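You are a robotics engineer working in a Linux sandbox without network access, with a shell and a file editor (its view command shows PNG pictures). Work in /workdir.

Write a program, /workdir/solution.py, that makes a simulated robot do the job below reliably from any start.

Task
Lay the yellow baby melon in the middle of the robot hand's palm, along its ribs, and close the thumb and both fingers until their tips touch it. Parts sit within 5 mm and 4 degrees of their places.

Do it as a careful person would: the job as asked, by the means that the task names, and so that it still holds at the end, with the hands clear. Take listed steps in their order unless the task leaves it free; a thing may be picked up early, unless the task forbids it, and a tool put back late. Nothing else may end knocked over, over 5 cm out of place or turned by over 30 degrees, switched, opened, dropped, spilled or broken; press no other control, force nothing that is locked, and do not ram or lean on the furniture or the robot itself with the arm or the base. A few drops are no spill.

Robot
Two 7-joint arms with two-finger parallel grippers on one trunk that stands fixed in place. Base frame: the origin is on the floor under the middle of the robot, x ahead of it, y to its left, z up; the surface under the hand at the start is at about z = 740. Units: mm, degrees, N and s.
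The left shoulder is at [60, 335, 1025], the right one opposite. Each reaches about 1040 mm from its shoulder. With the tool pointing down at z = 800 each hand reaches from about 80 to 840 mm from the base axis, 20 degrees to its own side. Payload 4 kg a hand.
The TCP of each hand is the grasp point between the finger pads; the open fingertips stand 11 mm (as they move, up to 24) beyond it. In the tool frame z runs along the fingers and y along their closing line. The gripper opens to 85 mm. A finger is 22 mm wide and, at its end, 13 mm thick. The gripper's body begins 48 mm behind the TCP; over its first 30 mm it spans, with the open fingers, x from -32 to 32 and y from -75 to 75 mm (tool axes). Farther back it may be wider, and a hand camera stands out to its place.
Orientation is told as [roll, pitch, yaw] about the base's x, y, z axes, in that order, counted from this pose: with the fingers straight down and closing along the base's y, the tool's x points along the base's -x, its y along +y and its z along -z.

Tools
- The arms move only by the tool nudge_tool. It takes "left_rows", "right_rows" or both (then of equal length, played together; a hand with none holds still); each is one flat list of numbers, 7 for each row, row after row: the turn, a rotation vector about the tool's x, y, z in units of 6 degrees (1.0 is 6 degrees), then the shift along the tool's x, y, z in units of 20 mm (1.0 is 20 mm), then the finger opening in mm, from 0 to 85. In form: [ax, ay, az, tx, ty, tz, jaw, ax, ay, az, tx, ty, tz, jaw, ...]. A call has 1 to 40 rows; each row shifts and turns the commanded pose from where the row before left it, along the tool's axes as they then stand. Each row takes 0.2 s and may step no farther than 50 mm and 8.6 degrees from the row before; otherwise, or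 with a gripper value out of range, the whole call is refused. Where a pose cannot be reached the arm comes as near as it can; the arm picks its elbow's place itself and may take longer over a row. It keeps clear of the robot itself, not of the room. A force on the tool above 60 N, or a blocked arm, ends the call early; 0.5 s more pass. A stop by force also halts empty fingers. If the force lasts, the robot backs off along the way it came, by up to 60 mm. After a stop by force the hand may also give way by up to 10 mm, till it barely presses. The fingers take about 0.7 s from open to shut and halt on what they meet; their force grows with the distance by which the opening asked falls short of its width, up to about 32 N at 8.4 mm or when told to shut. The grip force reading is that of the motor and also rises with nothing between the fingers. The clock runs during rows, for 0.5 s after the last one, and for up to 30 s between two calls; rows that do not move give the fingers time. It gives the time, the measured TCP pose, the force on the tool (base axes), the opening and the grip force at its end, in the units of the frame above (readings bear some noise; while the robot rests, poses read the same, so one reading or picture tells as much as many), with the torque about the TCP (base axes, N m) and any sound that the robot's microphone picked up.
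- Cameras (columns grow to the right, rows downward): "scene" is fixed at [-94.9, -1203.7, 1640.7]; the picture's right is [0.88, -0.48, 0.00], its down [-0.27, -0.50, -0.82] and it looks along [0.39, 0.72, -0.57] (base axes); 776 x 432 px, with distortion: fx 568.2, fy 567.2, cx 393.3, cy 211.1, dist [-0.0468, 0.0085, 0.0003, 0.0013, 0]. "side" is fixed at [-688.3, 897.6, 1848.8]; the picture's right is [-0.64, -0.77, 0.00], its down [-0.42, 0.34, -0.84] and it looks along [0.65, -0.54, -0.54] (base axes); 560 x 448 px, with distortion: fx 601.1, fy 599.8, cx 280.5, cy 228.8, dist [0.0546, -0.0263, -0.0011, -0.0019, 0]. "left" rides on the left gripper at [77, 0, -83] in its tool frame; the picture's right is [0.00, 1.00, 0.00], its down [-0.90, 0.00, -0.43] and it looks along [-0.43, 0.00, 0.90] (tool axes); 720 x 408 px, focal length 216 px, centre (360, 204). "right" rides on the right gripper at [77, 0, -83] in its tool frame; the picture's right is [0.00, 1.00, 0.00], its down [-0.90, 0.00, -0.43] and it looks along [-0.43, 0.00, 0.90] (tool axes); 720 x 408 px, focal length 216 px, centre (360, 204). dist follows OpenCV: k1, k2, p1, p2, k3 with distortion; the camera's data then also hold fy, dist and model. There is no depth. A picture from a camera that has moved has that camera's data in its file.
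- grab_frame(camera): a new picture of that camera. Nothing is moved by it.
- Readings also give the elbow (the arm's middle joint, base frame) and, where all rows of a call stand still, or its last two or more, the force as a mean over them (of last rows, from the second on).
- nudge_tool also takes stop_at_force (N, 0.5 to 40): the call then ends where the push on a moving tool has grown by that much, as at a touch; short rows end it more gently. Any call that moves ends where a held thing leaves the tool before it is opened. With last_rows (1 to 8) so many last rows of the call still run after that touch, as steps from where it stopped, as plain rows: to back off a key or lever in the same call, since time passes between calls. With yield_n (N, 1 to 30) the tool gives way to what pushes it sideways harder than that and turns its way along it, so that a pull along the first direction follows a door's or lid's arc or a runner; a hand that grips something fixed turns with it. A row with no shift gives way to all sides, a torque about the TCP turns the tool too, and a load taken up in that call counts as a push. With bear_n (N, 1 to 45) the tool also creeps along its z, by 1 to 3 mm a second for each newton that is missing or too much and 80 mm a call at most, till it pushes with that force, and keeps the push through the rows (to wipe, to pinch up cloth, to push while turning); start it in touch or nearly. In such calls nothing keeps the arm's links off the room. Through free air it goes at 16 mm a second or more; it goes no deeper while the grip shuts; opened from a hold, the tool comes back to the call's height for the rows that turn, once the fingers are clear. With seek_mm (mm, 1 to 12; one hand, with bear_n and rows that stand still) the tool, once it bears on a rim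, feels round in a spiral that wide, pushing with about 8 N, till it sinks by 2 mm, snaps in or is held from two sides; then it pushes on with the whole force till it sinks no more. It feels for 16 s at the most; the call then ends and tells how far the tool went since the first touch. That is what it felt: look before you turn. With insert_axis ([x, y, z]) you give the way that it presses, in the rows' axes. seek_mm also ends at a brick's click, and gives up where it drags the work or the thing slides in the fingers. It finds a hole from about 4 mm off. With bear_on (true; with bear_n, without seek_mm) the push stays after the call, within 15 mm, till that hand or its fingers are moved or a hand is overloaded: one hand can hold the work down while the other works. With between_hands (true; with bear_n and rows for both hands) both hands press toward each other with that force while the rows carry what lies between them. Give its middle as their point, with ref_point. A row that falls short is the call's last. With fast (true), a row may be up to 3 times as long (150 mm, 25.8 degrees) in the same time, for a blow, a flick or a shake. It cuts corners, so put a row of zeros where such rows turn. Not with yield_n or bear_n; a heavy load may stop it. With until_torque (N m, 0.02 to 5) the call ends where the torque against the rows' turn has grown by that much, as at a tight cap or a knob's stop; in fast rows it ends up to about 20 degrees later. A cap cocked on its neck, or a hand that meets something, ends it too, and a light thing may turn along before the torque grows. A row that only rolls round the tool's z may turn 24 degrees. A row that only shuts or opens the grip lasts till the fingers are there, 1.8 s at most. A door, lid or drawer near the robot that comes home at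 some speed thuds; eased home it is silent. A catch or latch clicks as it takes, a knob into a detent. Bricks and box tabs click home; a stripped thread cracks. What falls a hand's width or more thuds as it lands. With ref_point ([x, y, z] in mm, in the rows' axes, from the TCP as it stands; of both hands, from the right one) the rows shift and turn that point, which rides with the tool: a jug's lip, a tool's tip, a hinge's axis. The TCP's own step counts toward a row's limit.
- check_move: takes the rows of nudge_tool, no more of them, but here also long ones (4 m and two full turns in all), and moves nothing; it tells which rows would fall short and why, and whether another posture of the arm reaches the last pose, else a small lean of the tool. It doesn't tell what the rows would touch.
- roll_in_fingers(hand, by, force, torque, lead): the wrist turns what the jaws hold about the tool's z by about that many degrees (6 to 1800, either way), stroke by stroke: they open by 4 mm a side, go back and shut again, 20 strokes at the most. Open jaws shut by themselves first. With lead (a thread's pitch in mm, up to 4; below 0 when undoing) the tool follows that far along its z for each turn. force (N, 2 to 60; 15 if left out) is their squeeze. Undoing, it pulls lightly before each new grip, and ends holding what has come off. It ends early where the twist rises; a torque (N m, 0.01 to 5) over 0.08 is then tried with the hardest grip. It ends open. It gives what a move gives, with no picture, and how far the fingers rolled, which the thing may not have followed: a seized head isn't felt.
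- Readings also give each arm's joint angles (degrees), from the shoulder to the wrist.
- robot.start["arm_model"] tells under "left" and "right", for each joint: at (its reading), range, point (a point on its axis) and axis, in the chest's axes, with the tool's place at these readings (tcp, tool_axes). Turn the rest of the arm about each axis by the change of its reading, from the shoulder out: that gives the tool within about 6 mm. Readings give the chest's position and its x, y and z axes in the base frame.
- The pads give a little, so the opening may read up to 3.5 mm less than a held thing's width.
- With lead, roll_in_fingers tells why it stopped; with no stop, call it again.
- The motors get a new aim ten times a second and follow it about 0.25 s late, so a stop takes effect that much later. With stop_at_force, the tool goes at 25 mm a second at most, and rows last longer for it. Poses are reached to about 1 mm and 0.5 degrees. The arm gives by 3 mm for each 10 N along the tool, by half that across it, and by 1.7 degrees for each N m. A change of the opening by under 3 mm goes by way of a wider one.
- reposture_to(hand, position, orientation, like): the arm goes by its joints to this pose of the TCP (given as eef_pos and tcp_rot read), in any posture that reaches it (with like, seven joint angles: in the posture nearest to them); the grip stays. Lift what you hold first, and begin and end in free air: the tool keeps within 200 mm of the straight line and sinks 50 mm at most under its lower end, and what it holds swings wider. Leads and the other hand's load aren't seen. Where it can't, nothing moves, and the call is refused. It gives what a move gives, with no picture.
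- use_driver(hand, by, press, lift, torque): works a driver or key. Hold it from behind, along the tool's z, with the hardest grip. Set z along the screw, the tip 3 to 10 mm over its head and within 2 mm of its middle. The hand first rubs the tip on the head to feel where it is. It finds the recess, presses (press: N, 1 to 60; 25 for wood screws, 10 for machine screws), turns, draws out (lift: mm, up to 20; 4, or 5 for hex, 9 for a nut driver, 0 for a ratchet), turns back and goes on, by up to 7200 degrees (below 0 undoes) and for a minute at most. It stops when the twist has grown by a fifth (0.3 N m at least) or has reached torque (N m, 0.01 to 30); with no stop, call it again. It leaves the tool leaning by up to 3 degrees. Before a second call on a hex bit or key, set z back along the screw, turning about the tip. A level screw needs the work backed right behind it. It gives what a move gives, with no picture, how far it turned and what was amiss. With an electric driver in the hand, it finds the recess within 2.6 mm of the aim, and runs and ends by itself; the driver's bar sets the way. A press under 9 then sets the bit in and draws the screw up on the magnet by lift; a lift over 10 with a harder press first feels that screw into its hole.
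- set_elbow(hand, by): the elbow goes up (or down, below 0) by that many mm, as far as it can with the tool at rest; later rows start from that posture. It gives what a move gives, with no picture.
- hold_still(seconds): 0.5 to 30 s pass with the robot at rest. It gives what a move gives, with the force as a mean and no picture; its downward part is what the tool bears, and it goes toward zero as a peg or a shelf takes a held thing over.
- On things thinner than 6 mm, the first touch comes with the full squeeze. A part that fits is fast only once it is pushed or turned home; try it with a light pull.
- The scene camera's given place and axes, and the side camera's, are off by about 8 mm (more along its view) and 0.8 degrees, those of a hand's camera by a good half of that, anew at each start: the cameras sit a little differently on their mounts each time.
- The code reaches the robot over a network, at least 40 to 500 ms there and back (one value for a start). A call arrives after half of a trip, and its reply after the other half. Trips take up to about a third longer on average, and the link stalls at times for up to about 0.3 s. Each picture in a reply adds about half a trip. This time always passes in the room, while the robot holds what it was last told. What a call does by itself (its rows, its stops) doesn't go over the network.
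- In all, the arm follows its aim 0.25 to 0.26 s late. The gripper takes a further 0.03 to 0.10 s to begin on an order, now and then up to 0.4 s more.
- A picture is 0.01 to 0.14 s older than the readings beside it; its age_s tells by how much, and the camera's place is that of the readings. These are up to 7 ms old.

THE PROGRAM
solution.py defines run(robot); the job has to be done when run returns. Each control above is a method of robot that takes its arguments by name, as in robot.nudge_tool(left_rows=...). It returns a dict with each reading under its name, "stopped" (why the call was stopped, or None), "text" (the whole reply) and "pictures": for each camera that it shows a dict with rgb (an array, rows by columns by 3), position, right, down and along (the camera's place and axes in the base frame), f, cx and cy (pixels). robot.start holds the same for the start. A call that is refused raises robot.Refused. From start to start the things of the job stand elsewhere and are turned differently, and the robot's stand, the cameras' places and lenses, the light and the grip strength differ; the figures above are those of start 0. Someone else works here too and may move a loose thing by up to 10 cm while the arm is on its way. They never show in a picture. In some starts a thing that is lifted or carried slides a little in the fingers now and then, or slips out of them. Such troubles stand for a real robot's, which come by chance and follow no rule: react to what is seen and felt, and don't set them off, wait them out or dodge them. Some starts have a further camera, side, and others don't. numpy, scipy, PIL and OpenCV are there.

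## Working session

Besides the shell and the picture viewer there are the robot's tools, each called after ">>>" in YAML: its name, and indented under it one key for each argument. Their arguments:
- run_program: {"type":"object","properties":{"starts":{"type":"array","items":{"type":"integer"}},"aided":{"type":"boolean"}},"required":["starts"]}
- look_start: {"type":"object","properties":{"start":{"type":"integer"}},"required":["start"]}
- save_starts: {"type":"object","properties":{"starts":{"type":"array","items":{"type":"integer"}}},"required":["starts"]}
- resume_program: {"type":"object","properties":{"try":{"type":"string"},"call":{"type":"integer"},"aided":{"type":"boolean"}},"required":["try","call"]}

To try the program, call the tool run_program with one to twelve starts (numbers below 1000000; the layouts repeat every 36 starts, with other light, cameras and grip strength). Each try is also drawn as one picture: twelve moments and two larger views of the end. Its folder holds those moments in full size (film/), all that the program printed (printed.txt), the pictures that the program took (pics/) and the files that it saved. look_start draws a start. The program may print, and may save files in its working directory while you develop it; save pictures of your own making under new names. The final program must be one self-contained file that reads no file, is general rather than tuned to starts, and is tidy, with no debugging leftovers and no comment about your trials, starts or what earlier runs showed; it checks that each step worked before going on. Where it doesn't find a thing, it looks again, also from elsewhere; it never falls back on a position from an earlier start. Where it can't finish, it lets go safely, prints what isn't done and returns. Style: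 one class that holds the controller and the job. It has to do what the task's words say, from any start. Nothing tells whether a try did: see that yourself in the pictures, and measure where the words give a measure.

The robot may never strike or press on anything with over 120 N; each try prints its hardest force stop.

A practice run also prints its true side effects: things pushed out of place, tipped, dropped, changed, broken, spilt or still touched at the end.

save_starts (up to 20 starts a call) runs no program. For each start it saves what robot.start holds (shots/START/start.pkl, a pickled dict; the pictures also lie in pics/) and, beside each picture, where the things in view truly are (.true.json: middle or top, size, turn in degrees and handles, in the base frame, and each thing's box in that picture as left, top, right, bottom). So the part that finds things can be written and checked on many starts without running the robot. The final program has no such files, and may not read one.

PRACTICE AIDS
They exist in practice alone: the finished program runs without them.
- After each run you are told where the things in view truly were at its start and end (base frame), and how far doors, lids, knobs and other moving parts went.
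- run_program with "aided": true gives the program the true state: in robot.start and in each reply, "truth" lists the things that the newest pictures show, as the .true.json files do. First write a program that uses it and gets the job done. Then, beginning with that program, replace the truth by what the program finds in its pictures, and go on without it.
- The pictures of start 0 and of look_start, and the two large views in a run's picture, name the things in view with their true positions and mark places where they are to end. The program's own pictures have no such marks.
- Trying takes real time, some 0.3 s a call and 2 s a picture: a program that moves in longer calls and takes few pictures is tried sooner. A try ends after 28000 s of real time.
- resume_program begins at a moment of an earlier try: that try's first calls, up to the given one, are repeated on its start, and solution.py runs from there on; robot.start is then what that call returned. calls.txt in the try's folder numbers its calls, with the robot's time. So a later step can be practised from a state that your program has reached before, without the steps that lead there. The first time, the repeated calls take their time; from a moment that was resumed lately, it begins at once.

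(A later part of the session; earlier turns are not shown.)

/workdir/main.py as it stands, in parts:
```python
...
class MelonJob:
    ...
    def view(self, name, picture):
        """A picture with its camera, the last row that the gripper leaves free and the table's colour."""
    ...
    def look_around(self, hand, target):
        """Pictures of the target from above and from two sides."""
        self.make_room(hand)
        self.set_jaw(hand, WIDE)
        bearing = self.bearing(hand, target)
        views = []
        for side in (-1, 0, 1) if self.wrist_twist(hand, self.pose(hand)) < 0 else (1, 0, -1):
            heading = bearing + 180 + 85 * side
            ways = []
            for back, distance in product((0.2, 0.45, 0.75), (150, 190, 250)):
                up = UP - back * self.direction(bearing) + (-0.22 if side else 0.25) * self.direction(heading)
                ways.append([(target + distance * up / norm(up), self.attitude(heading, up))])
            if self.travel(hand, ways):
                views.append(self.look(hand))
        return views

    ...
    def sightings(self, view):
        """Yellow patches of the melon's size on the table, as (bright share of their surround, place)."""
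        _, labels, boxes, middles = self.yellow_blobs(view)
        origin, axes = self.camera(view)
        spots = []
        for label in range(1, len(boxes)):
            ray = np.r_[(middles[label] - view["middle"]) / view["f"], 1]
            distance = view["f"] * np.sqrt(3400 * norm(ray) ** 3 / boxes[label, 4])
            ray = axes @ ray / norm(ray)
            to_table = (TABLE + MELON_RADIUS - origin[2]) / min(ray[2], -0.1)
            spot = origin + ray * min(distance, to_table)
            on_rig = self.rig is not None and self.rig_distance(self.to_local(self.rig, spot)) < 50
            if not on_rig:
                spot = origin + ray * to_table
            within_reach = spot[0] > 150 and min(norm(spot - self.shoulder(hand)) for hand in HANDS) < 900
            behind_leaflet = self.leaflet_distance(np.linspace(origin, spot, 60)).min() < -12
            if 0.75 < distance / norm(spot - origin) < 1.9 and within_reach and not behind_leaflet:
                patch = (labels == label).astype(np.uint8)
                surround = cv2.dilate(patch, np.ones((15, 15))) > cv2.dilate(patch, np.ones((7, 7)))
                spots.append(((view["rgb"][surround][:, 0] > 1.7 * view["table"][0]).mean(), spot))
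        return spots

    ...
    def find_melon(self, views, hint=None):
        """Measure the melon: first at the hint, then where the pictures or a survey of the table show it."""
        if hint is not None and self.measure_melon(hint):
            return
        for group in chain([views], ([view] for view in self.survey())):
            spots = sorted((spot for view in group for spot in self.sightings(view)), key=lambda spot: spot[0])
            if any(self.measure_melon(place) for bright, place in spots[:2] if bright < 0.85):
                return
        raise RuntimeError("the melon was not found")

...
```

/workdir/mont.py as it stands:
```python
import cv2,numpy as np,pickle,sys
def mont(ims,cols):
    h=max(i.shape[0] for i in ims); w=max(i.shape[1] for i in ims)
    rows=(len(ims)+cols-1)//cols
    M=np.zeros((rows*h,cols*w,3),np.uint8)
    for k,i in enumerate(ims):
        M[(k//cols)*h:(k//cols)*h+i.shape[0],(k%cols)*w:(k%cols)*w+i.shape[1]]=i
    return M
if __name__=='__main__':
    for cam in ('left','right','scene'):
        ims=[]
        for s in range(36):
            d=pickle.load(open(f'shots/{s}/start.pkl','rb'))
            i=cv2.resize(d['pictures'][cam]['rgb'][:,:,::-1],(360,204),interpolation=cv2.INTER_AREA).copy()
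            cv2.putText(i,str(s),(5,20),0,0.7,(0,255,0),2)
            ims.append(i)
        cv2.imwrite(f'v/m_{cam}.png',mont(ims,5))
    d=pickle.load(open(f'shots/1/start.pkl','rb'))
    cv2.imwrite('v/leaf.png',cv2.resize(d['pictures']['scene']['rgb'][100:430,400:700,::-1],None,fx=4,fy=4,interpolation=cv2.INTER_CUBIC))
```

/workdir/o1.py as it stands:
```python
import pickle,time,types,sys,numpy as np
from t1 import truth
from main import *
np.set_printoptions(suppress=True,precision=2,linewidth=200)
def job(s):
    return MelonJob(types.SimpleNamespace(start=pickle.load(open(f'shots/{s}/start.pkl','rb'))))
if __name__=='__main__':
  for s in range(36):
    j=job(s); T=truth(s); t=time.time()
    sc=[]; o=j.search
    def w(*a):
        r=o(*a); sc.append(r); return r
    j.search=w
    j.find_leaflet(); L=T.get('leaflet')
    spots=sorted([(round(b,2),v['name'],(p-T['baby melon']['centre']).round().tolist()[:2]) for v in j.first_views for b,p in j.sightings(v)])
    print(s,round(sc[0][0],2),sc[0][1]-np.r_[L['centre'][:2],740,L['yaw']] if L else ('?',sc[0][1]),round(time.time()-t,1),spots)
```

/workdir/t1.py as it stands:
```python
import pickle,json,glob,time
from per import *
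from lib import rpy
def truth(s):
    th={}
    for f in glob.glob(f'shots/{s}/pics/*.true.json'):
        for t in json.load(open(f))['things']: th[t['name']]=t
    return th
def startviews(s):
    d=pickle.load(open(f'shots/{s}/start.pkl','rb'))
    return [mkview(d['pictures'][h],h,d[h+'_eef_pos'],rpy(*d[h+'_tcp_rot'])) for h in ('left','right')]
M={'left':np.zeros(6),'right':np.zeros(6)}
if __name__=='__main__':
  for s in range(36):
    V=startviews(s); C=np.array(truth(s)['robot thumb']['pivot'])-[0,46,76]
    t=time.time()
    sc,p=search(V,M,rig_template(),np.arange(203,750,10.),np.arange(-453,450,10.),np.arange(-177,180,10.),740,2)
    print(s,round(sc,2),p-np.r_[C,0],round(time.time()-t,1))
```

View /workdir/start0/pics/000_left.png

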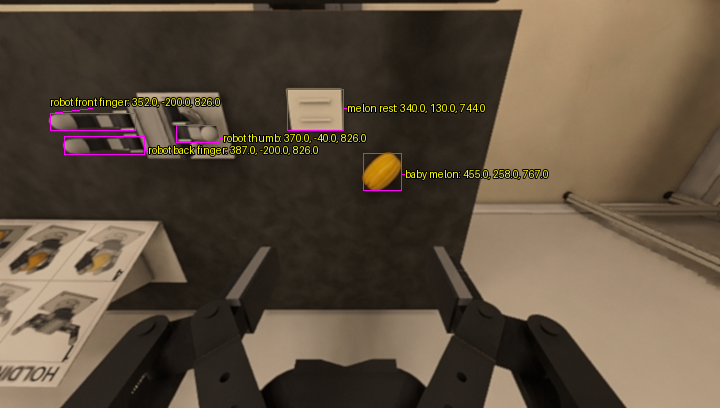

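```bash
cd /workdir; ls runs/010_start0 | head -40; sed -n 1,119p runs/010_start0/log.txt | cut -c1-220 | head -75; cat shw.py; cat shots/17/pics/000_left.true.json
```

```text
calls.txt
film
film.png
log.txt
p01.pkl
p02.pkl
p03.pkl
p04.pkl
p05.pkl
p06.pkl
p07.pkl
p08.pkl
p09.pkl
p10.pkl
p11.pkl
p12.pkl
p13.pkl
p14.pkl
p15.pkl
p16.pkl
p17.pkl
pics
printed.txt
solution.py
     1 t 5.4 l 1 [409.2, 209.9, 1100.7] [0.0, 0.0, 0.0] F [0.5, 0.0, -0.3] o 85.4 j [2, 9, -20, 88, 3, 84, 158] e 1443   ([455.0, 258.0, 767.0], -44.0, 1, [-0.0, -0.0, -0.0])
     2 t 14.2 l 0 [339.6, 475.4, 1099.6] [0.0, -0.1, -153.3] F [-0.7, 0.5, -0.1] o 85.4 j [-17, 0, 11, 96, 0, 84, 1] e 1444   ([455.0, 258.0, 767.0], -44.0, 1, [-0.0, -0.0, -0.0])
     3 t 15.1 r 1 [419.6, -117.8, 1099.8] [0.0, -0.1, -0.1] F [-0.4, -0.1, -0.1] o 85.3 j [7, 17, -33, 79, 9, 86, 141] e 1429   ([455.0, 258.0, 767.0], -44.0, 1, [-0.0, -0.0, -0.0])
     4 t 23.0 r 0 [339.9, -475.1, 1099.3] [-0.1, -0.1, 153.2] F [-0.2, 0.4, 0.3] o 85.3 j [-21, 0, 6, 96, 0, 83, 1] e 1446   ([455.0, 258.0, 767.0], -44.0, 1, [-0.0, -0.0, -0.0])
survey
     check every row is in reach
     6 t 32.5 l 19 [389.9, -81.5, 966.3] [11.2, -10.9, -151.1] F [-0.8, -0.1, -0.5] o 85.4 j [32, 29, -17, 86, -6, 57, -74] e 1396   ([455.0, 258.0, 767.0], -44.0, 1, [-0.0, -0.0, -0.0])
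     pic 1 ([455.0, 258.0, 767.0], -44.0, 1, [-0.0, -0.0, -0.0])
     check every row is in reach
     9 t 36.7 l 14 [345.0, -68.8, 960.9] [0.2, 24.3, 125.2] F [-0.4, 1.0, 0.7] o 85.4 j [29, 18, -31, 111, 20, 31, -18] e 1425   ([455.0, 258.0, 767.0], -44.0, 1, [-0.0, -0.0, -0.0])
     pic 2 ([455.0, 258.0, 767.0], -44.0, 1, [-0.0, -0.0, -0.0])
     check every row is in reach
     12 t 41.0 l 14 [339.8, -116.8, 967.2] [-11.1, -11.2, 41.2] F [-0.9, -0.6, 0.6] o 85.4 j [39, 35, -44, 86, 42, 69, 46] e 1373   ([455.0, 258.0, 767.0], -44.0, 1, [-0.0, -0.0, -0.0])
     pic 3 ([455.0, 258.0, 767.0], -44.0, 1, [-0.0, -0.0, -0.0])
fit_rig -> (array([ 369.1, -121.3,  740.1,    0.2]), array([ 0.4,  0.1,  0. ,  3.7, -2.9, -1.7]), np.float64(1.0))
survey
     check every row is in reach
     15 t 46.4 l 14 [434.4, 277.7, 912.2] [-11.1, -11.3, 92.1] F [-0.5, 0.6, -0.3] o 85.4 j [-4, 18, -29, 118, 34, 46, 41] e 1426   ([455.0, 258.0, 767.0], -44.0, 1, [-0.0, -0.0, -0.0])
     pic 4 ([455.0, 258.0, 767.0], -44.0, 1, [-0.0, -0.0, -0.0])
     check every row is in reach
     18 t 50.6 l 14 [406.6, 309.8, 900.6] [0.0, 24.6, 175.4] F [0.4, 0.0, 0.1] o 85.4 j [-14, 7, -17, 140, 8, 9, -6] e 1444   ([455.0, 258.0, 767.0], -44.0, 1, [-0.0, -0.0, -0.0])
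     pic 5 ([455.0, 258.0, 767.0], -44.0, 1, [-0.0, -0.0, -0.0])
     check every row is in reach
     21 t 54.8 l 14 [442.5, 340.0, 910.7] [11.3, -11.4, -99.9] F [0.1, 0.5, -0.9] o 85.4 j [-20, 17, -8, 118, -19, 41, -54] e 1427   ([455.0, 258.0, 767.0], -44.0, 1, [-0.0, -0.0, -0.0])
     pic 6 ([455.0, 258.0, 767.0], -44.0, 1, [-0.0, -0.0, -0.0])
fit_melon -> (array([454.1, 258.2, 765.9]), 136.5, 0.7)
     check every row is in reach
     24 t 57.4 l 4 [432.7, 293.3, 911.0] [11.3, -11.2, -107.2] F [0.7, 0.2, -0.6] o 85.4 j [-15, 16, -10, 119, -18, 40, -55] e 1432   ([455.0, 258.0, 767.0], -44.0, 1, [-0.0, -0.0, -0.0])
     pic 7 ([455.0, 258.0, 767.0], -44.0, 1, [-0.0, -0.0, -0.0])
     check every row is in reach
     27 t 61.8 l 14 [394.0, 270.7, 901.4] [-0.1, 24.4, 168.7] F [-0.3, -0.6, -0.3] o 85.4 j [-10, 6, -20, 141, 10, 10, -8] e 1444   ([455.0, 258.0, 767.0], -44.0, 1, [-0.0, -0.0, -0.0])
     pic 8 ([455.0, 258.0, 767.0], -44.0, 1, [-0.0, -0.0, -0.0])
     check every row is in reach
     30 t 66.0 l 14 [422.9, 231.3, 910.2] [-10.7, -11.3, 84.8] F [0.5, 0.2, 0.9] o 85.4 j [-1, 19, -35, 118, 37, 47, 39] e 1420   ([455.0, 258.0, 767.0], -44.0, 1, [-0.0, -0.0, -0.0])
     pic 9 ([455.0, 258.0, 767.0], -44.0, 1, [-0.0, -0.0, -0.0])
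fit_melon -> (array([453.7, 257.1, 766. ]), -43.8, -1.2)
measure_melon -> (True, (array([453.7, 257.1, 766. ]), -43.8, -1.2), array([ 86.2, 378. ,  25.9]), [0.0, 0.0, 0.0])
pick
     32 t 69.8 l 4 [422.9, 231.5, 910.4] [-10.8, -11.3, 84.9] F [-0.4, 0.1, 0.0] o 72.6 j [-1, 19, -35, 118, 36, 47, 38] e 1422   ([455.0, 258.0, 767.0], -44.0, 1, [-0.0, -0.0, -0.0])
     check every row is in reach
     34 t 72.8 l 10 [455.8, 256.8, 860.4] [0.0, -0.9, 136.3] F [0.2, -0.2, -0.7] o 72.6 j [-7, 30, -25, 109, 18, 46, 16] e 1392   ([455.0, 258.0, 767.0], -44.0, 1, [-0.0, -0.0, -0.0])
     35 t 74.0 l 2 [454.5, 255.1, 860.8] [0.1, -1.4, 136.1] F [0.5, -0.3, -0.3] o 72.6 j [-7, 30, -25, 109, 18, 46, 16] e 1391   ([455.0, 258.0, 767.0], -44.0, 1, [-0.0, -0.0, -0.0])
     pic 10 ([455.0, 258.0, 767.0], -44.0, 1, [-0.0, -0.0, -0.0])
fit_melon -> (array([454.2, 256.6, 765.4]), 137.0, -1.4)
still_there -> True
     37 t 79.2 l 19 [454.6, 256.5, 771.3] [0.0, -1.0, 136.2] F [1.0, -0.3, -0.3] o 72.6 j [-2, 40, -19, 114, 24, 31, 10] e 1350   ([455.0, 258.0, 767.0], -44.0, 1, [-0.0, -0.0, -0.0])
     pic 11 ([455.0, 258.0, 767.0], -44.0, 1, [-0.0, -0.0, -0.0])
fit_melon -> (array([454.6, 256.8, 763.2]), 136.6, -1.7)
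still_there -> True
     39 t 82.0 l 4 [454.6, 256.6, 771.4] [-0.1, -0.9, 136.2] F [0.7, 0.4, -0.1] o 53.5 j [-2, 40, -19, 114, 24, 31, 10] e 1349   ([454.0, 257.0, 767.0], -44.0, 1, [-0.0, -0.0, -0.0])
     40 t 84.7 l 10 [454.3, 256.0, 861.0] [0.0, -1.3, 136.2] F [-0.1, 0.0, -0.7] o 53.5 j [-6, 30, -25, 109, 18, 46, 16] e 1394   ([454.0, 257.0, 857.0], -44.0, 2, [-0.0, -0.0, -0.0])
pick -> True
lay
     check every row is in reach
     42 t 91.0 l 26 [369.5, -120.5, 900.4] [0.0, 0.3, 180.0] F [0.2, -0.2, -1.3] o 53.5 j [46, 40, -17, 77, 13, 64, -65] e 1346   ([369.0, -121.0, 896.0], 0.0, 1, [-0.0, -0.0, -0.0])
     43 t 92.5 l 4 [370.3, -121.6, 880.3] [0.0, 0.3, -179.6] F [-0.3, -0.7, -1.3] o 53.5 j [45, 42, -18, 79, 14, 61, -66] e 1337   ([369.0, -122.0, 876.0], 1.0, 2, [-0.0, -0.0, -0.0])
     44 t 93.5 l 1 [370.7, -121.8, 879.2] [-0.2, -0.1, -179.6] F [-0.1, 0.2, -1.1] o 53.5 j [45, 42, -18, 78, 14, 62, -66] e 1334   ([370.0, -122.0, 874.0], 1.0, 1, [-0.0, -0.0, -0.0])
     45 t 99.4 l 33 [370.8, -121.4, 855.5] [0.0, 0.3, -179.6] F [0.7, 0.8, 0.4] o 53.5 j [46, 44, -18, 80, 14, 58, -67] e 1331 stopped in row 26 (left hand): the force on the tool changed  ([370.0, -121.0, 851.0], 1.0, 1
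     46 t 101.2 l 4 [370.8, -121.4, 855.5] [0.0, 0.3, -179.6] F [0.0, 0.4, 0.2] o 72.4 j [46, 44, -18, 80, 14, 58, -67] e 1331   ([370.0, -121.0, 851.0], 1.0, 2, [-0.0, -0.0, -0.0])
     47 t 103.7 l 9 [370.5, -122.0, 945.9] [0.1, 0.3, -179.6] F [-0.9, 0.4, 0.1] o 72.4 j [46, 38, -18, 73, 12, 71, -65] e 1359   ([370.0, -121.0, 851.0], 1.0, 2, [-0.0, -0.0, -0.0])
lay -> True
     48 t 105.5 l 4 [370.3, -121.9, 944.6] [0.0, 0.3, 179.9] F [-0.4, -1.2, 0.7] o 85.2 j [46, 38, -18, 73, 12, 71, -64] e 1355   ([370.0, -121.0, 851.0], 1.0, 2, [-0.0, -0.0, -0.0])
     check every row is in reach
     50 t 108.1 l 7 [381.2, -82.2, 996.9] [11.4, -11.2, -152.0] F [-0.1, -0.3, -0.1] o 85.2 j [32, 27, -18, 84, -6, 62, -74] e 1402   ([370.0, -121.0, 851.0], 1.0, 2, [-0.0, -0.0, -0.0])
     pic 12 ([370.0, -121.0, 851.0], 1.0, 2, [-0.0, -0.0, -0.0])
     check every row is in reach
     53 t 112.2 l 14 [333.8, -68.9, 987.1] [0.1, 24.1, 124.4] F [0.0, 1.2, 0.6] o 85.2 j [28, 16, -34, 109, 17, 35, -15] e 1431   ([370.0, -121.0, 851.0], 1.0, 2, [-0.0, -0.0, -0.0])
     pic 13 ([370.0, -121.0, 851.0], 1.0, 2, [-0.0, -0.0, -0.0])
     check every row is in reach
     56 t 116.4 l 14 [328.9, -117.6, 995.8] [-11.2, -11.1, 40.0] F [0.1, -0.1, 0.4] o 85.2 j [39, 33, -46, 84, 41, 72, 48] e 1378   ([370.0, -121.0, 851.0], 1.0, 2, [-0.0, -0.0, -0.0])
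     pic 14 ([370.0, -121.0, 851.0], 1.0, 2, [-0.0, -0.0, -0.0])
fit_melon -> (array([ 369.8, -122.4,  849.4]), 0.7, -2.9)
measure_melon -> (True, (array([ 369.8, -122.4,  849.4]), 0.7, -2.9), array([  0.7,  -1.1, 109.3]), [0.0, 0.0, 0.0])
close_digit thumb
     58 t 119.5 l 4 [328.9, -117.4, 995.8] [-11.2, -11.1, 40.1] F [-0.2, -0.4, -0.2] o 0.0 j [39, 33, -46, 84, 41, 72, 48] e 1378   ([370.0, -121.0, 851.0], 1.0, 2, [-0.0, -0.0, -0.0])
import cv2,pickle,glob,sys
from mont import mont
d=glob.glob('runs/'+sys.argv[1]+'*')[0]
fs=sorted(glob.glob(d+'/p*.pkl'))
if len(sys.argv)>2: fs=[fs[int(i)-1] for i in sys.argv[2].split(',')]
ims=[]
for f in fs:
    i=pickle.load(open(f,'rb'))['rgb'][:,:,::-1].copy(); cv2.putText(i,f.split('/')[-1],(5,15),0,0.5,(0,255,0),1); ims.append(i)
cv2.imwrite('v/a.png',mont(ims,2 if len(ims)<=8 else 3))
{"time_s": 0.0, "things": [{"name": "baby melon", "centre": [487.0, 218.0, 767.0], "size": [79.0, 54.0, 54.0], "yaw": -29.0, "tilt": 69, "foot_top_z": [732.0, 801.0], "box": [365, 157, 399, 197]}, {"name": "robot back finger", "centre": [437.0, -200.0, 826.0], "moves": "turns", "axis": [-1.0, 0.0, 0.0], "pivot": [437.0, -166.0, 816.0], "now": -0.0, "shut_open": [0.0, 96.0], "box": [95, 153, 170, 172]}, {"name": "robot front finger", "centre": [402.0, -200.0, 826.0], "moves": "turns", "axis": [-1.0, 0.0, 0.0], "pivot": [402.0, -166.0, 816.0], "now": -0.0, "shut_open": [0.0, 96.0], "box": [82, 131, 163, 149]}, {"name": "robot thumb", "centre": [420.0, -40.0, 826.0], "moves": "turns", "axis": [1.0, 0.0, 0.0], "pivot": [420.0, -74.0, 816.0], "now": -0.0, "shut_open": [0.0, 96.0], "box": [204, 142, 246, 161]}, {"name": "leaflet", "centre": [633.0, -382.0, 873.0], "size": [420.0, 193.0, 265.0], "yaw": -97.0, "tilt": 0, "foot_top_z": [740.0, 1005.0], "box":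 [0, 185, 225, 373]}, {"name": "melon rest", "centre": [361.0, 122.0, 744.0], "size": [100.0, 72.0, 9.0], "yaw": -63.0, "tilt": 0, "foot_top_z": [740.0, 749.0], "box": [300, 75, 365, 139]}]}
```

```bash
cd /workdir; python - <<'E'
s=open('main.py').read()
s=s.replace('''        """Yellow patches of the melon's size on the table, as (bright share of their surround, place)."""''','''        """Yellow patches of the melon's size, as (doubt, place). A bright surround, as in print, raises doubt."""''')
s=s.replace('''                spots.append(((view["rgb"][surround][:, 0] > 1.7 * view["table"][0]).mean(), spot))''','''                bright = (view["rgb"][surround][:, 0] > 1.7 * view["table"][0]).mean()
                spots.append((bright + norm(spot - origin) / 10000, spot))''')
s=s.replace('''for bright, place in spots[:2] if bright < 0.85):''','''for doubt, place in spots[:2] if doubt < 0.9):''')
s=s.replace('''product((0.2, 0.45, 0.75), (150, 190, 250))''','''product((0.2, 0.45, -0.15, 0.75, -0.45), (150, 190, 250))''')
open('main.py','w').write(s)
E
cat main.py dev.py > solution.py; python o1.py | tail -40
```

```text
0 2.39 ('?', array([ 675., -465.,  740.,  -90.])) 3.9 [(np.float64(0.04), 'left', [4.0, -5.0]), (np.float64(0.06), 'right', [2.0, 3.0]), (np.float64(0.17), 'side', [1.0, -12.0]), (np.float64(0.18), 'scene', [10.0, 48.0])]
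1 2.38 [-3. -5.  0. -1.] 4.5 [(np.float64(0.05), 'left', [-5.0, 2.0]), (np.float64(0.05), 'right', [2.0, 4.0]), (np.float64(0.09), 'side', [5.0, -13.0]), (np.float64(0.12), 'scene', [-20.0, -21.0])]
2 2.63 [ 4.  1.  0. -2.] 3.3 [(np.float64(0.04), 'left', [5.0, 3.0]), (np.float64(0.12), 'scene', [-4.0, -1.0]), (np.float64(0.12), 'side', [-7.0, 5.0])]
3 2.71 [-5.  3.  0. -2.] 4.1 [(np.float64(0.04), 'left', [-4.0, -3.0]), (np.float64(0.05), 'right', [-7.0, 10.0]), (np.float64(0.12), 'scene', [11.0, 4.0]), (np.float64(0.25), 'side', [-20.0, -20.0])]
4 2.29 [ 9. -7.  0.  1.] 3.1 [(np.float64(0.04), 'left', [-0.0, -4.0]), (np.float64(0.06), 'right', [12.0, -2.0]), (np.float64(0.08), 'side', [1.0, -2.0]), (np.float64(0.13), 'scene', [12.0, 8.0])]
5 2.28 [-7. -7.  0.  5.] 3.5 [(np.float64(0.17), 'left', [3.0, -3.0]), (np.float64(0.23), 'scene', [-5.0, -15.0]), (np.float64(0.28), 'right', [-5.0, 5.0]), (np.float64(0.49), 'side', [-22.0, -16.0])]
6 1.96 [ 9. -6.  0. -3.] 2.9 [(np.float64(0.04), 'left', [-1.0, -5.0]), (np.float64(0.18), 'scene', [6.0, -14.0]), (np.float64(0.24), 'right', [-7.0, -1.0]), (np.float64(0.35), 'side', [1.0, -11.0])]
7 2.49 [-2.  0.  0. -2.] 3.7 [(np.float64(0.05), 'right', [11.0, 1.0]), (np.float64(0.2), 'side', [1.0, 9.0]), (np.float64(0.62), 'scene', [4.0, -17.0])]
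8 2.43 [-8. -3.  0.  0.] 2.9 [(np.float64(0.04), 'left', [-6.0, 2.0]), (np.float64(0.11), 'side', [8.0, -5.0]), (np.float64(0.16), 'right', [-4.0, 15.0]), (np.float64(0.37), 'scene', [-24.0, -18.0])]
9 1.63 ('?', array([ 840., -240.,  740.,  -84.])) 3.8 [(np.float64(0.05), 'left', [-5.0, -2.0]), (np.float64(0.05), 'right', [-3.0, -1.0]), (np.float64(0.12), 'scene', [11.0, 8.0]), (np.float64(0.29), 'side', [-30.0, -3.0])]
10 1.72 [-11.  37.   0.   1.] 3.1 [(np.float64(0.05), 'left', [-6.0, 8.0]), (np.float64(0.05), 'right', [-2.0, 7.0]), (np.float64(0.08), 'side', [-5.0, 11.0]), (np.float64(0.11), 'scene', [-17.0, 26.0])]
11 2.14 ('?', array([ 765., -345.,  740., -102.])) 3.6 [(np.float64(0.04), 'left', [8.0, 1.0]), (np.float64(0.05), 'right', [7.0, 3.0]), (np.float64(0.09), 'scene', [-7.0, -8.0]), (np.float64(0.61), 'side', [7.0, 25.0])]
12 2.61 [ 2.  9.  0. -3.] 2.7 [(np.float64(0.05), 'left', [-4.0, -4.0]), (np.float64(0.05), 'right', [-5.0, 1.0]), (np.float64(0.09), 'side', [-9.0, 12.0]), (np.float64(0.12), 'scene', [-12.0, -4.0])]
13 3.0 [ 9. -4.  0. -2.] 3.6 [(np.float64(0.05), 'left', [-1.0, 5.0]), (np.float64(0.16), 'scene', [0.0, -4.0]), (np.float64(0.28), 'right', [18.0, 6.0]), (np.float64(0.3), 'side', [-6.0, 3.0]), (np.float64(0.43), 'right', [-33.0, 6.0])]
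14 2.53 [-5. -5.  0. -2.] 3.1 [(np.float64(0.04), 'left', [1.0, -1.0]), (np.float64(0.05), 'right', [-10.0, 1.0]), (np.float64(0.09), 'side', [2.0, 8.0]), (np.float64(0.2), 'scene', [-15.0, -11.0]), (np.float64(1.11), 'side', [154.0, -855.0]), (np.float64(1.14), 'side', [109.0, -901.0]), (np.float64(1.15), 'side', [200.0, -977.0])]
15 1.61 ('?', array([ 810., -345.,  740.,  -90.])) 3.6 [(np.float64(0.07), 'left', [-4.0, 1.0]), (np.float64(0.07), 'right', [-1.0, 10.0]), (np.float64(0.15), 'scene', [22.0, 3.0]), (np.float64(0.71), 'side', [-35.0, -10.0])]
16 2.48 [-3. 15.  0. -3.] 3.0 [(np.float64(0.04), 'left', [-3.0, -5.0]), (np.float64(0.05), 'right', [-4.0, -1.0]), (np.float64(0.09), 'scene', [-1.0, 13.0]), (np.float64(0.12), 'side', [-2.0, 5.0])]
17 2.63 [-3. -8.  0.  1.] 3.8 [(np.float64(0.04), 'left', [-1.0, 1.0]), (np.float64(0.06), 'right', [-6.0, -5.0]), (np.float64(0.08), 'scene', [4.0, -9.0]), (np.float64(0.49), 'side', [8.0, -33.0])]
18 1.91 [ 1. -2.  0.  0.] 3.3 [(np.float64(0.05), 'left', [-1.0, -5.0]), (np.float64(0.09), 'side', [-2.0, 2.0]), (np.float64(0.19), 'right', [-6.0, 11.0]), (np.float64(0.29), 'scene', [-12.0, -19.0])]
19 2.54 [13. 27.  0. -3.] 4.1 [(np.float64(0.04), 'left', [3.0, -0.0]), (np.float64(0.1), 'side', [-4.0, -12.0]), (np.float64(0.62), 'right', [8.0, 2.0]), (np.float64(0.62), 'scene', [15.0, 43.0])]
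20 2.4 ('?', array([ 750., -360.,  740.,  -78.])) 3.7 [(np.float64(0.04), 'left', [3.0, -3.0]), (np.float64(0.06), 'right', [0.0, 1.0]), (np.float64(0.11), 'scene', [8.0, -2.0]), (np.float64(0.14), 'side', [17.0, 6.0])]
21 2.64 [ 6. -1.  0.  0.] 4.8 [(np.float64(0.1), 'right', [3.0, 1.0]), (np.float64(0.16), 'left', [-1.0, 4.0]), (np.float64(0.68), 'scene', [-5.0, -11.0]), (np.float64(0.77), 'side', [-0.0, -2.0])]
22 2.18 [ 6.  2.  0. -3.] 3.9 [(np.float64(0.04), 'left', [-9.0, -5.0]), (np.float64(0.06), 'right', [0.0, 21.0]), (np.float64(0.09), 'side', [-5.0, 10.0]), (np.float64(0.17), 'scene', [4.0, -19.0])]
23 2.52 ('?', array([ 690., -450.,  740.,  -90.])) 4.8 [(np.float64(0.04), 'left', [6.0, 2.0]), (np.float64(0.05), 'right', [-0.0, 4.0]), (np.float64(0.14), 'scene', [-4.0, 11.0]), (np.float64(0.34), 'side', [12.0, 7.0])]
24 2.88 [ 8.  2.  0. -1.] 3.8 [(np.float64(0.05), 'left', [7.0, -1.0]), (np.float64(0.05), 'right', [-0.0, -1.0]), (np.float64(0.1), 'scene', [9.0, 1.0]), (np.float64(0.14), 'side', [7.0, 4.0])]
25 2.31 [5. 1. 0. 3.] 4.9 [(np.float64(0.13), 'left', [-1.0, -18.0]), (np.float64(0.26), 'right', [-0.0, 2.0]), (np.float64(0.45), 'scene', [19.0, -31.0])]
26 2.24 [-5. -4.  0.  0.] 3.8 [(np.float64(0.16), 'right', [-4.0, -0.0]), (np.float64(0.23), 'left', [-8.0, 4.0]), (np.float64(0.24), 'side', [-0.0, 17.0]), (np.float64(0.41), 'scene', [11.0, -6.0])]
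27 2.49 ('?', array([ 750., -420.,  740.,  -90.])) 4.8 [(np.float64(0.05), 'right', [6.0, -1.0]), (np.float64(0.13), 'scene', [-0.0, -21.0]), (np.float64(0.37), 'side', [0.0, -4.0])]
28 2.55 [ 7.  4.  0. -5.] 3.8 [(np.float64(0.04), 'left', [-6.0, 6.0]), (np.float64(0.05), 'right', [-1.0, 14.0]), (np.float64(0.13), 'scene', [9.0, 6.0]), (np.float64(0.48), 'side', [7.0, -4.0])]
29 2.22 [ -4. -10.   0.   2.] 4.6 [(np.float64(0.05), 'left', [-2.0, -10.0]), (np.float64(0.08), 'scene', [-4.0, 1.0]), (np.float64(0.1), 'right', [1.0, 4.0]), (np.float64(0.21), 'side', [3.0, -33.0])]
30 2.61 [ 2. -4.  0.  0.] 3.8 [(np.float64(0.1), 'left', [6.0, 4.0]), (np.float64(0.28), 'right', [5.0, -3.0]), (np.float64(0.39), 'scene', [5.0, -16.0]), (np.float64(0.62), 'side', [-8.0, -30.0])]
31 2.7 ('?', array([ 675., -195.,  740., -102.])) 4.7 [(np.float64(0.04), 'left', [-1.0, -5.0]), (np.float64(0.06), 'right', [2.0, 6.0]), (np.float64(0.09), 'side', [6.0, 9.0]), (np.float64(0.12), 'scene', [-13.0, -15.0])]
32 2.69 [ 4. -2.  0.  0.] 3.8 [(np.float64(0.04), 'left', [3.0, 1.0]), (np.float64(0.08), 'side', [-10.0, 6.0]), (np.float64(0.1), 'right', [-3.0, -13.0]), (np.float64(0.25), 'scene', [-6.0, -6.0])]
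33 2.05 [10.  4.  0. -5.] 4.6 [(np.float64(0.04), 'left', [-3.0, -7.0]), (np.float64(0.05), 'right', [-2.0, 22.0]), (np.float64(0.13), 'side', [20.0, 5.0]), (np.float64(0.36), 'scene', [-12.0, -29.0])]
34 2.09 [ 9. 12.  0.  0.] 3.8 [(np.float64(0.05), 'left', [5.0, -5.0]), (np.float64(0.06), 'right', [-5.0, 1.0]), (np.float64(0.11), 'scene', [32.0, -5.0]), (np.float64(0.11), 'side', [-3.0, -6.0])]
35 2.94 ('?', array([ 705., -420.,  740.,  -90.])) 4.6 [(np.float64(0.05), 'right', [-14.0, -14.0]), (np.float64(0.06), 'left', [-1.0, -3.0]), (np.float64(0.15), 'scene', [7.0, -10.0]), (np.float64(0.26), 'side', [-9.0, 9.0])]
```

>>> run_program:
  starts: [49,66,42,55,40,71]
  aided: true

```text
start 49: the program ran to its end; ended at 419 s after 242 calls; force stops 0; side effects: none; picture: runs/011_start49/film.png
truly, at the start (base frame, mm): baby melon middle [381.0, -76.0, 767.0], turned -179.0 degrees; robot thumb middle [370.0, -140.0, 826.0], turned to -0.0 degrees (shut 0.0, open 96.0); melon rest middle [340.0, 30.0, 744.0], turned -90.0 degrees; leaflet middle [636.0, -401.0, 873.0], turned -94.0 degrees; robot back finger middle [388.0, -300.0, 826.0], turned to -0.0 degrees (shut 0.0, open 96.0); robot front finger middle [353.0, -300.0, 826.0], turned to -0.0 degrees (shut 0.0, open 96.0)
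truly, at the end (base frame, mm): baby melon middle [401.0, -79.0, 767.0], turned -177.0 degrees; robot front finger middle [353.0, -300.0, 826.0], turned to -0.0 degrees (shut 0.0, open 96.0); robot back finger middle [388.0, -300.0, 826.0], turned to -0.0 degrees (shut 0.0, open 96.0); leaflet middle [636.0, -401.0, 873.0], turned -94.0 degrees; robot thumb middle [370.0, -140.0, 826.0], turned to -0.0 degrees (shut 0.0, open 96.0)
truly, parts that move: robot thumb turns from 0 (shut) to 96 (open) degrees: -0 at the start, -0 to -0 on the way, -0 at the end; robot back finger turns from 0 (shut) to 96 (open) degrees: -0 at the start, -0 to -0 on the way, -0 at the end; robot front finger turns from 0 (shut) to 96 (open) degrees: -0 at the start, -0 to -0 on the way, -0 at the end
Stopped: the melon does not lie right. Not done: lay the melon in the palm, close the thumb, close the front finger, close the back finger.
t 419.3 calls 242 pics 66

start 66: the program ran to its end; ended at 231 s after 126 calls; force stops 0; side effects: rig melon on the floor; picture: runs/011_start66/film.png
truly, at the start (base frame, mm): baby melon middle [356.0, 114.0, 767.0], turned -110.0 degrees; robot back finger middle [437.0, -100.0, 826.0], turned to -0.0 degrees (shut 0.0, open 96.0); robot front finger middle [402.0, -100.0, 826.0], turned to -0.0 degrees (shut 0.0, open 96.0); robot thumb middle [420.0, 60.0, 826.0], turned to -0.0 degrees (shut 0.0, open 96.0); leaflet middle [703.0, -161.0, 873.0], turned -72.0 degrees; melon rest middle [390.0, 230.0, 744.0], turned -90.0 degrees
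truly, at the end (base frame, mm): baby melon middle [601.0, 449.0, 27.0], turned 5.0 degrees; melon rest middle [390.0, 230.0, 744.0], turned -90.0 degrees
truly, parts that move: robot back finger turns from 0 (shut) to 96 (open) degrees: -0 at the start, -0 to -0 on the way, -0 at the end; robot front finger turns from 0 (shut) to 96 (open) degrees: -0 at the start, -0 to -0 on the way, -0 at the end; robot thumb turns from 0 (shut) to 96 (open) degrees: -0 at the start, -0 to -0 on the way, -0 at the end
Stopped: the melon was not found. Not done: lay the melon in the palm, close the thumb, close the front finger, close the back finger.
t 230.9 calls 126 pics 32

start 42: the program ran to its end; ended at 313 s after 158 calls; force stops 0; side effects: none; picture: runs/011_start42/film.png
truly, at the start (base frame, mm): baby melon middle [390.0, -74.0, 767.0], turned 74.0 degrees; robot front finger middle [453.0, -300.0, 826.0], turned to -0.0 degrees (shut 0.0, open 96.0); robot back finger middle [488.0, -300.0, 826.0], turned to -0.0 degrees (shut 0.0, open 96.0); robot thumb middle [470.0, -140.0, 826.0], turned to -0.0 degrees (shut 0.0, open 96.0); melon rest middle [440.0, 30.0, 744.0], turned -90.0 degrees; leaflet middle [726.0, -383.0, 873.0], turned -75.0 degrees
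truly, at the end (base frame, mm): baby melon middle [471.0, -220.0, 851.0], turned 1.0 degrees; robot front finger middle [453.0, -261.0, 851.0], turned to 80.6 degrees (shut 0.0, open 96.0); robot back finger middle [488.0, -261.0, 851.0], turned to 81.0 degrees (shut 0.0, open 96.0); robot thumb middle [470.0, -179.0, 851.0], turned to 80.7 degrees (shut 0.0, open 96.0)
truly, parts that move: robot front finger turns from 0 (shut) to 96 (open) degrees: -0 at the start, -0 to 80.6 on the way, 80.6 at the end; robot back finger turns from 0 (shut) to 96 (open) degrees: -0 at the start, -0 to 81 on the way, 81 at the end; robot thumb turns from 0 (shut) to 96 (open) degrees: -0 at the start, -0 to 81.7 on the way, 80.7 at the end
The melon lies in the palm, and the thumb and both fingers touch it.
t 312.7 calls 158 pics 21

start 55: the program ran to its end; ended at 280 s after 134 calls; force stops 0; side effects: none; picture: runs/011_start55/film.png
truly, at the start (base frame, mm): baby melon middle [332.0, 119.0, 767.0], turned -2.0 degrees; robot back finger middle [388.0, -100.0, 826.0], turned to -0.0 degrees (shut 0.0, open 96.0); robot front finger middle [353.0, -100.0, 826.0], turned to -0.0 degrees (shut 0.0, open 96.0); robot thumb middle [370.0, 60.0, 826.0], turned to -0.0 degrees (shut 0.0, open 96.0); melon rest middle [340.0, 230.0, 744.0], turned -90.0 degrees; leaflet middle [617.0, -357.0, 873.0], turned -93.0 degrees
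truly, at the end (base frame, mm): baby melon middle [370.0, -18.0, 851.0], turned 0.0 degrees; leaflet middle [617.0, -357.0, 873.0], turned -93.0 degrees; melon rest middle [340.0, 230.0, 744.0], turned -90.0 degrees
truly, parts that move: robot back finger turns from 0 (shut) to 96 (open) degrees: -0 at the start, -0 to 81.8 on the way, 81.7 at the end; robot front finger turns from 0 (shut) to 96 (open) degrees: -0 at the start, -0 to 81.8 on the way, 81.8 at the end; robot thumb turns from 0 (shut) to 96 (open) degrees: -0 at the start, -0 to 81.2 on the way, 79.7 at the end
The melon lies in the palm, and the thumb and both fingers touch it.
t 280.4 calls 134 pics 14

start 40: the program ran to its end; ended at 282 s after 131 calls; force stops 0; side effects: none; picture: runs/011_start40/film.png
truly, at the start (base frame, mm): baby melon middle [246.0, 12.0, 767.0], turned 83.0 degrees; robot back finger middle [387.0, -250.0, 826.0], turned to -0.0 degrees (shut 0.0, open 96.0); robot front finger middle [352.0, -250.0, 826.0], turned to -0.0 degrees (shut 0.0, open 96.0); robot thumb middle [370.0, -90.0, 826.0], turned to -0.0 degrees (shut 0.0, open 96.0); leaflet middle [681.0, -428.0, 873.0], turned -103.0 degrees; melon rest middle [340.0, 80.0, 744.0], turned -90.0 degrees
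truly, at the end (base frame, mm): baby melon middle [371.0, -168.0, 851.0], turned 0.0 degrees; robot front finger middle [352.0, -211.0, 851.0], turned to 82.0 degrees (shut 0.0, open 96.0); robot back finger middle [387.0, -211.0, 851.0], turned to 81.6 degrees (shut 0.0, open 96.0); robot thumb middle [370.0, -128.0, 851.0], turned to 79.7 degrees (shut 0.0, open 96.0); leaflet middle [681.0, -428.0, 873.0], turned -103.0 degrees
truly, parts that move: robot back finger turns from 0 (shut) to 96 (open) degrees: -0 at the start, -0 to 81.6 on the way, 81.6 at the end; robot front finger turns from 0 (shut) to 96 (open) degrees: -0 at the start, -0 to 82.1 on the way, 82 at the end; robot thumb turns from 0 (shut) to 96 (open) degrees: -0 at the start, -0 to 81 on the way, 79.7 at the end
The melon lies in the palm, and the thumb and both fingers touch it.
t 282.2 calls 131 pics 14

start 71: the program ran to its end; ended at 264 s after 134 calls; force stops 0; side effects: none; picture: runs/011_start71/film.png
truly, at the start (base frame, mm): baby melon middle [672.0, 35.0, 766.0], turned 49.0 degrees; robot back finger middle [487.0, -200.0, 826.0], turned to -0.0 degrees (shut 0.0, open 96.0); robot front finger middle [452.0, -200.0, 826.0], turned to -0.0 degrees (shut 0.0, open 96.0); robot thumb middle [470.0, -40.0, 826.0], turned to -0.0 degrees (shut 0.0, open 96.0); melon rest middle [567.0, 82.0, 744.0], turned -78.0 degrees; leaflet middle [707.0, -419.0, 873.0], turned -89.0 degrees
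truly, at the end (base frame, mm): baby melon middle [468.0, -119.0, 850.0], turned 0.0 degrees; robot front finger middle [452.0, -161.0, 851.0], turned to 80.8 degrees (shut 0.0, open 96.0); robot back finger middle [487.0, -161.0, 851.0], turned to 81.9 degrees (shut 0.0, open 96.0)
truly, parts that move: robot back finger turns from 0 (shut) to 96 (open) degrees: -0 at the start, -0 to 82 on the way, 81.9 at the end; robot front finger turns from 0 (shut) to 96 (open) degrees: -0 at the start, -0 to 80.8 on the way, 80.8 at the end; robot thumb turns from 0 (shut) to 96 (open) degrees: -0 at the start, -0 to 81.6 on the way, 79.8 at the end
The melon lies in the palm, and the thumb and both fingers touch it.
t 263.5 calls 134 pics 14
```

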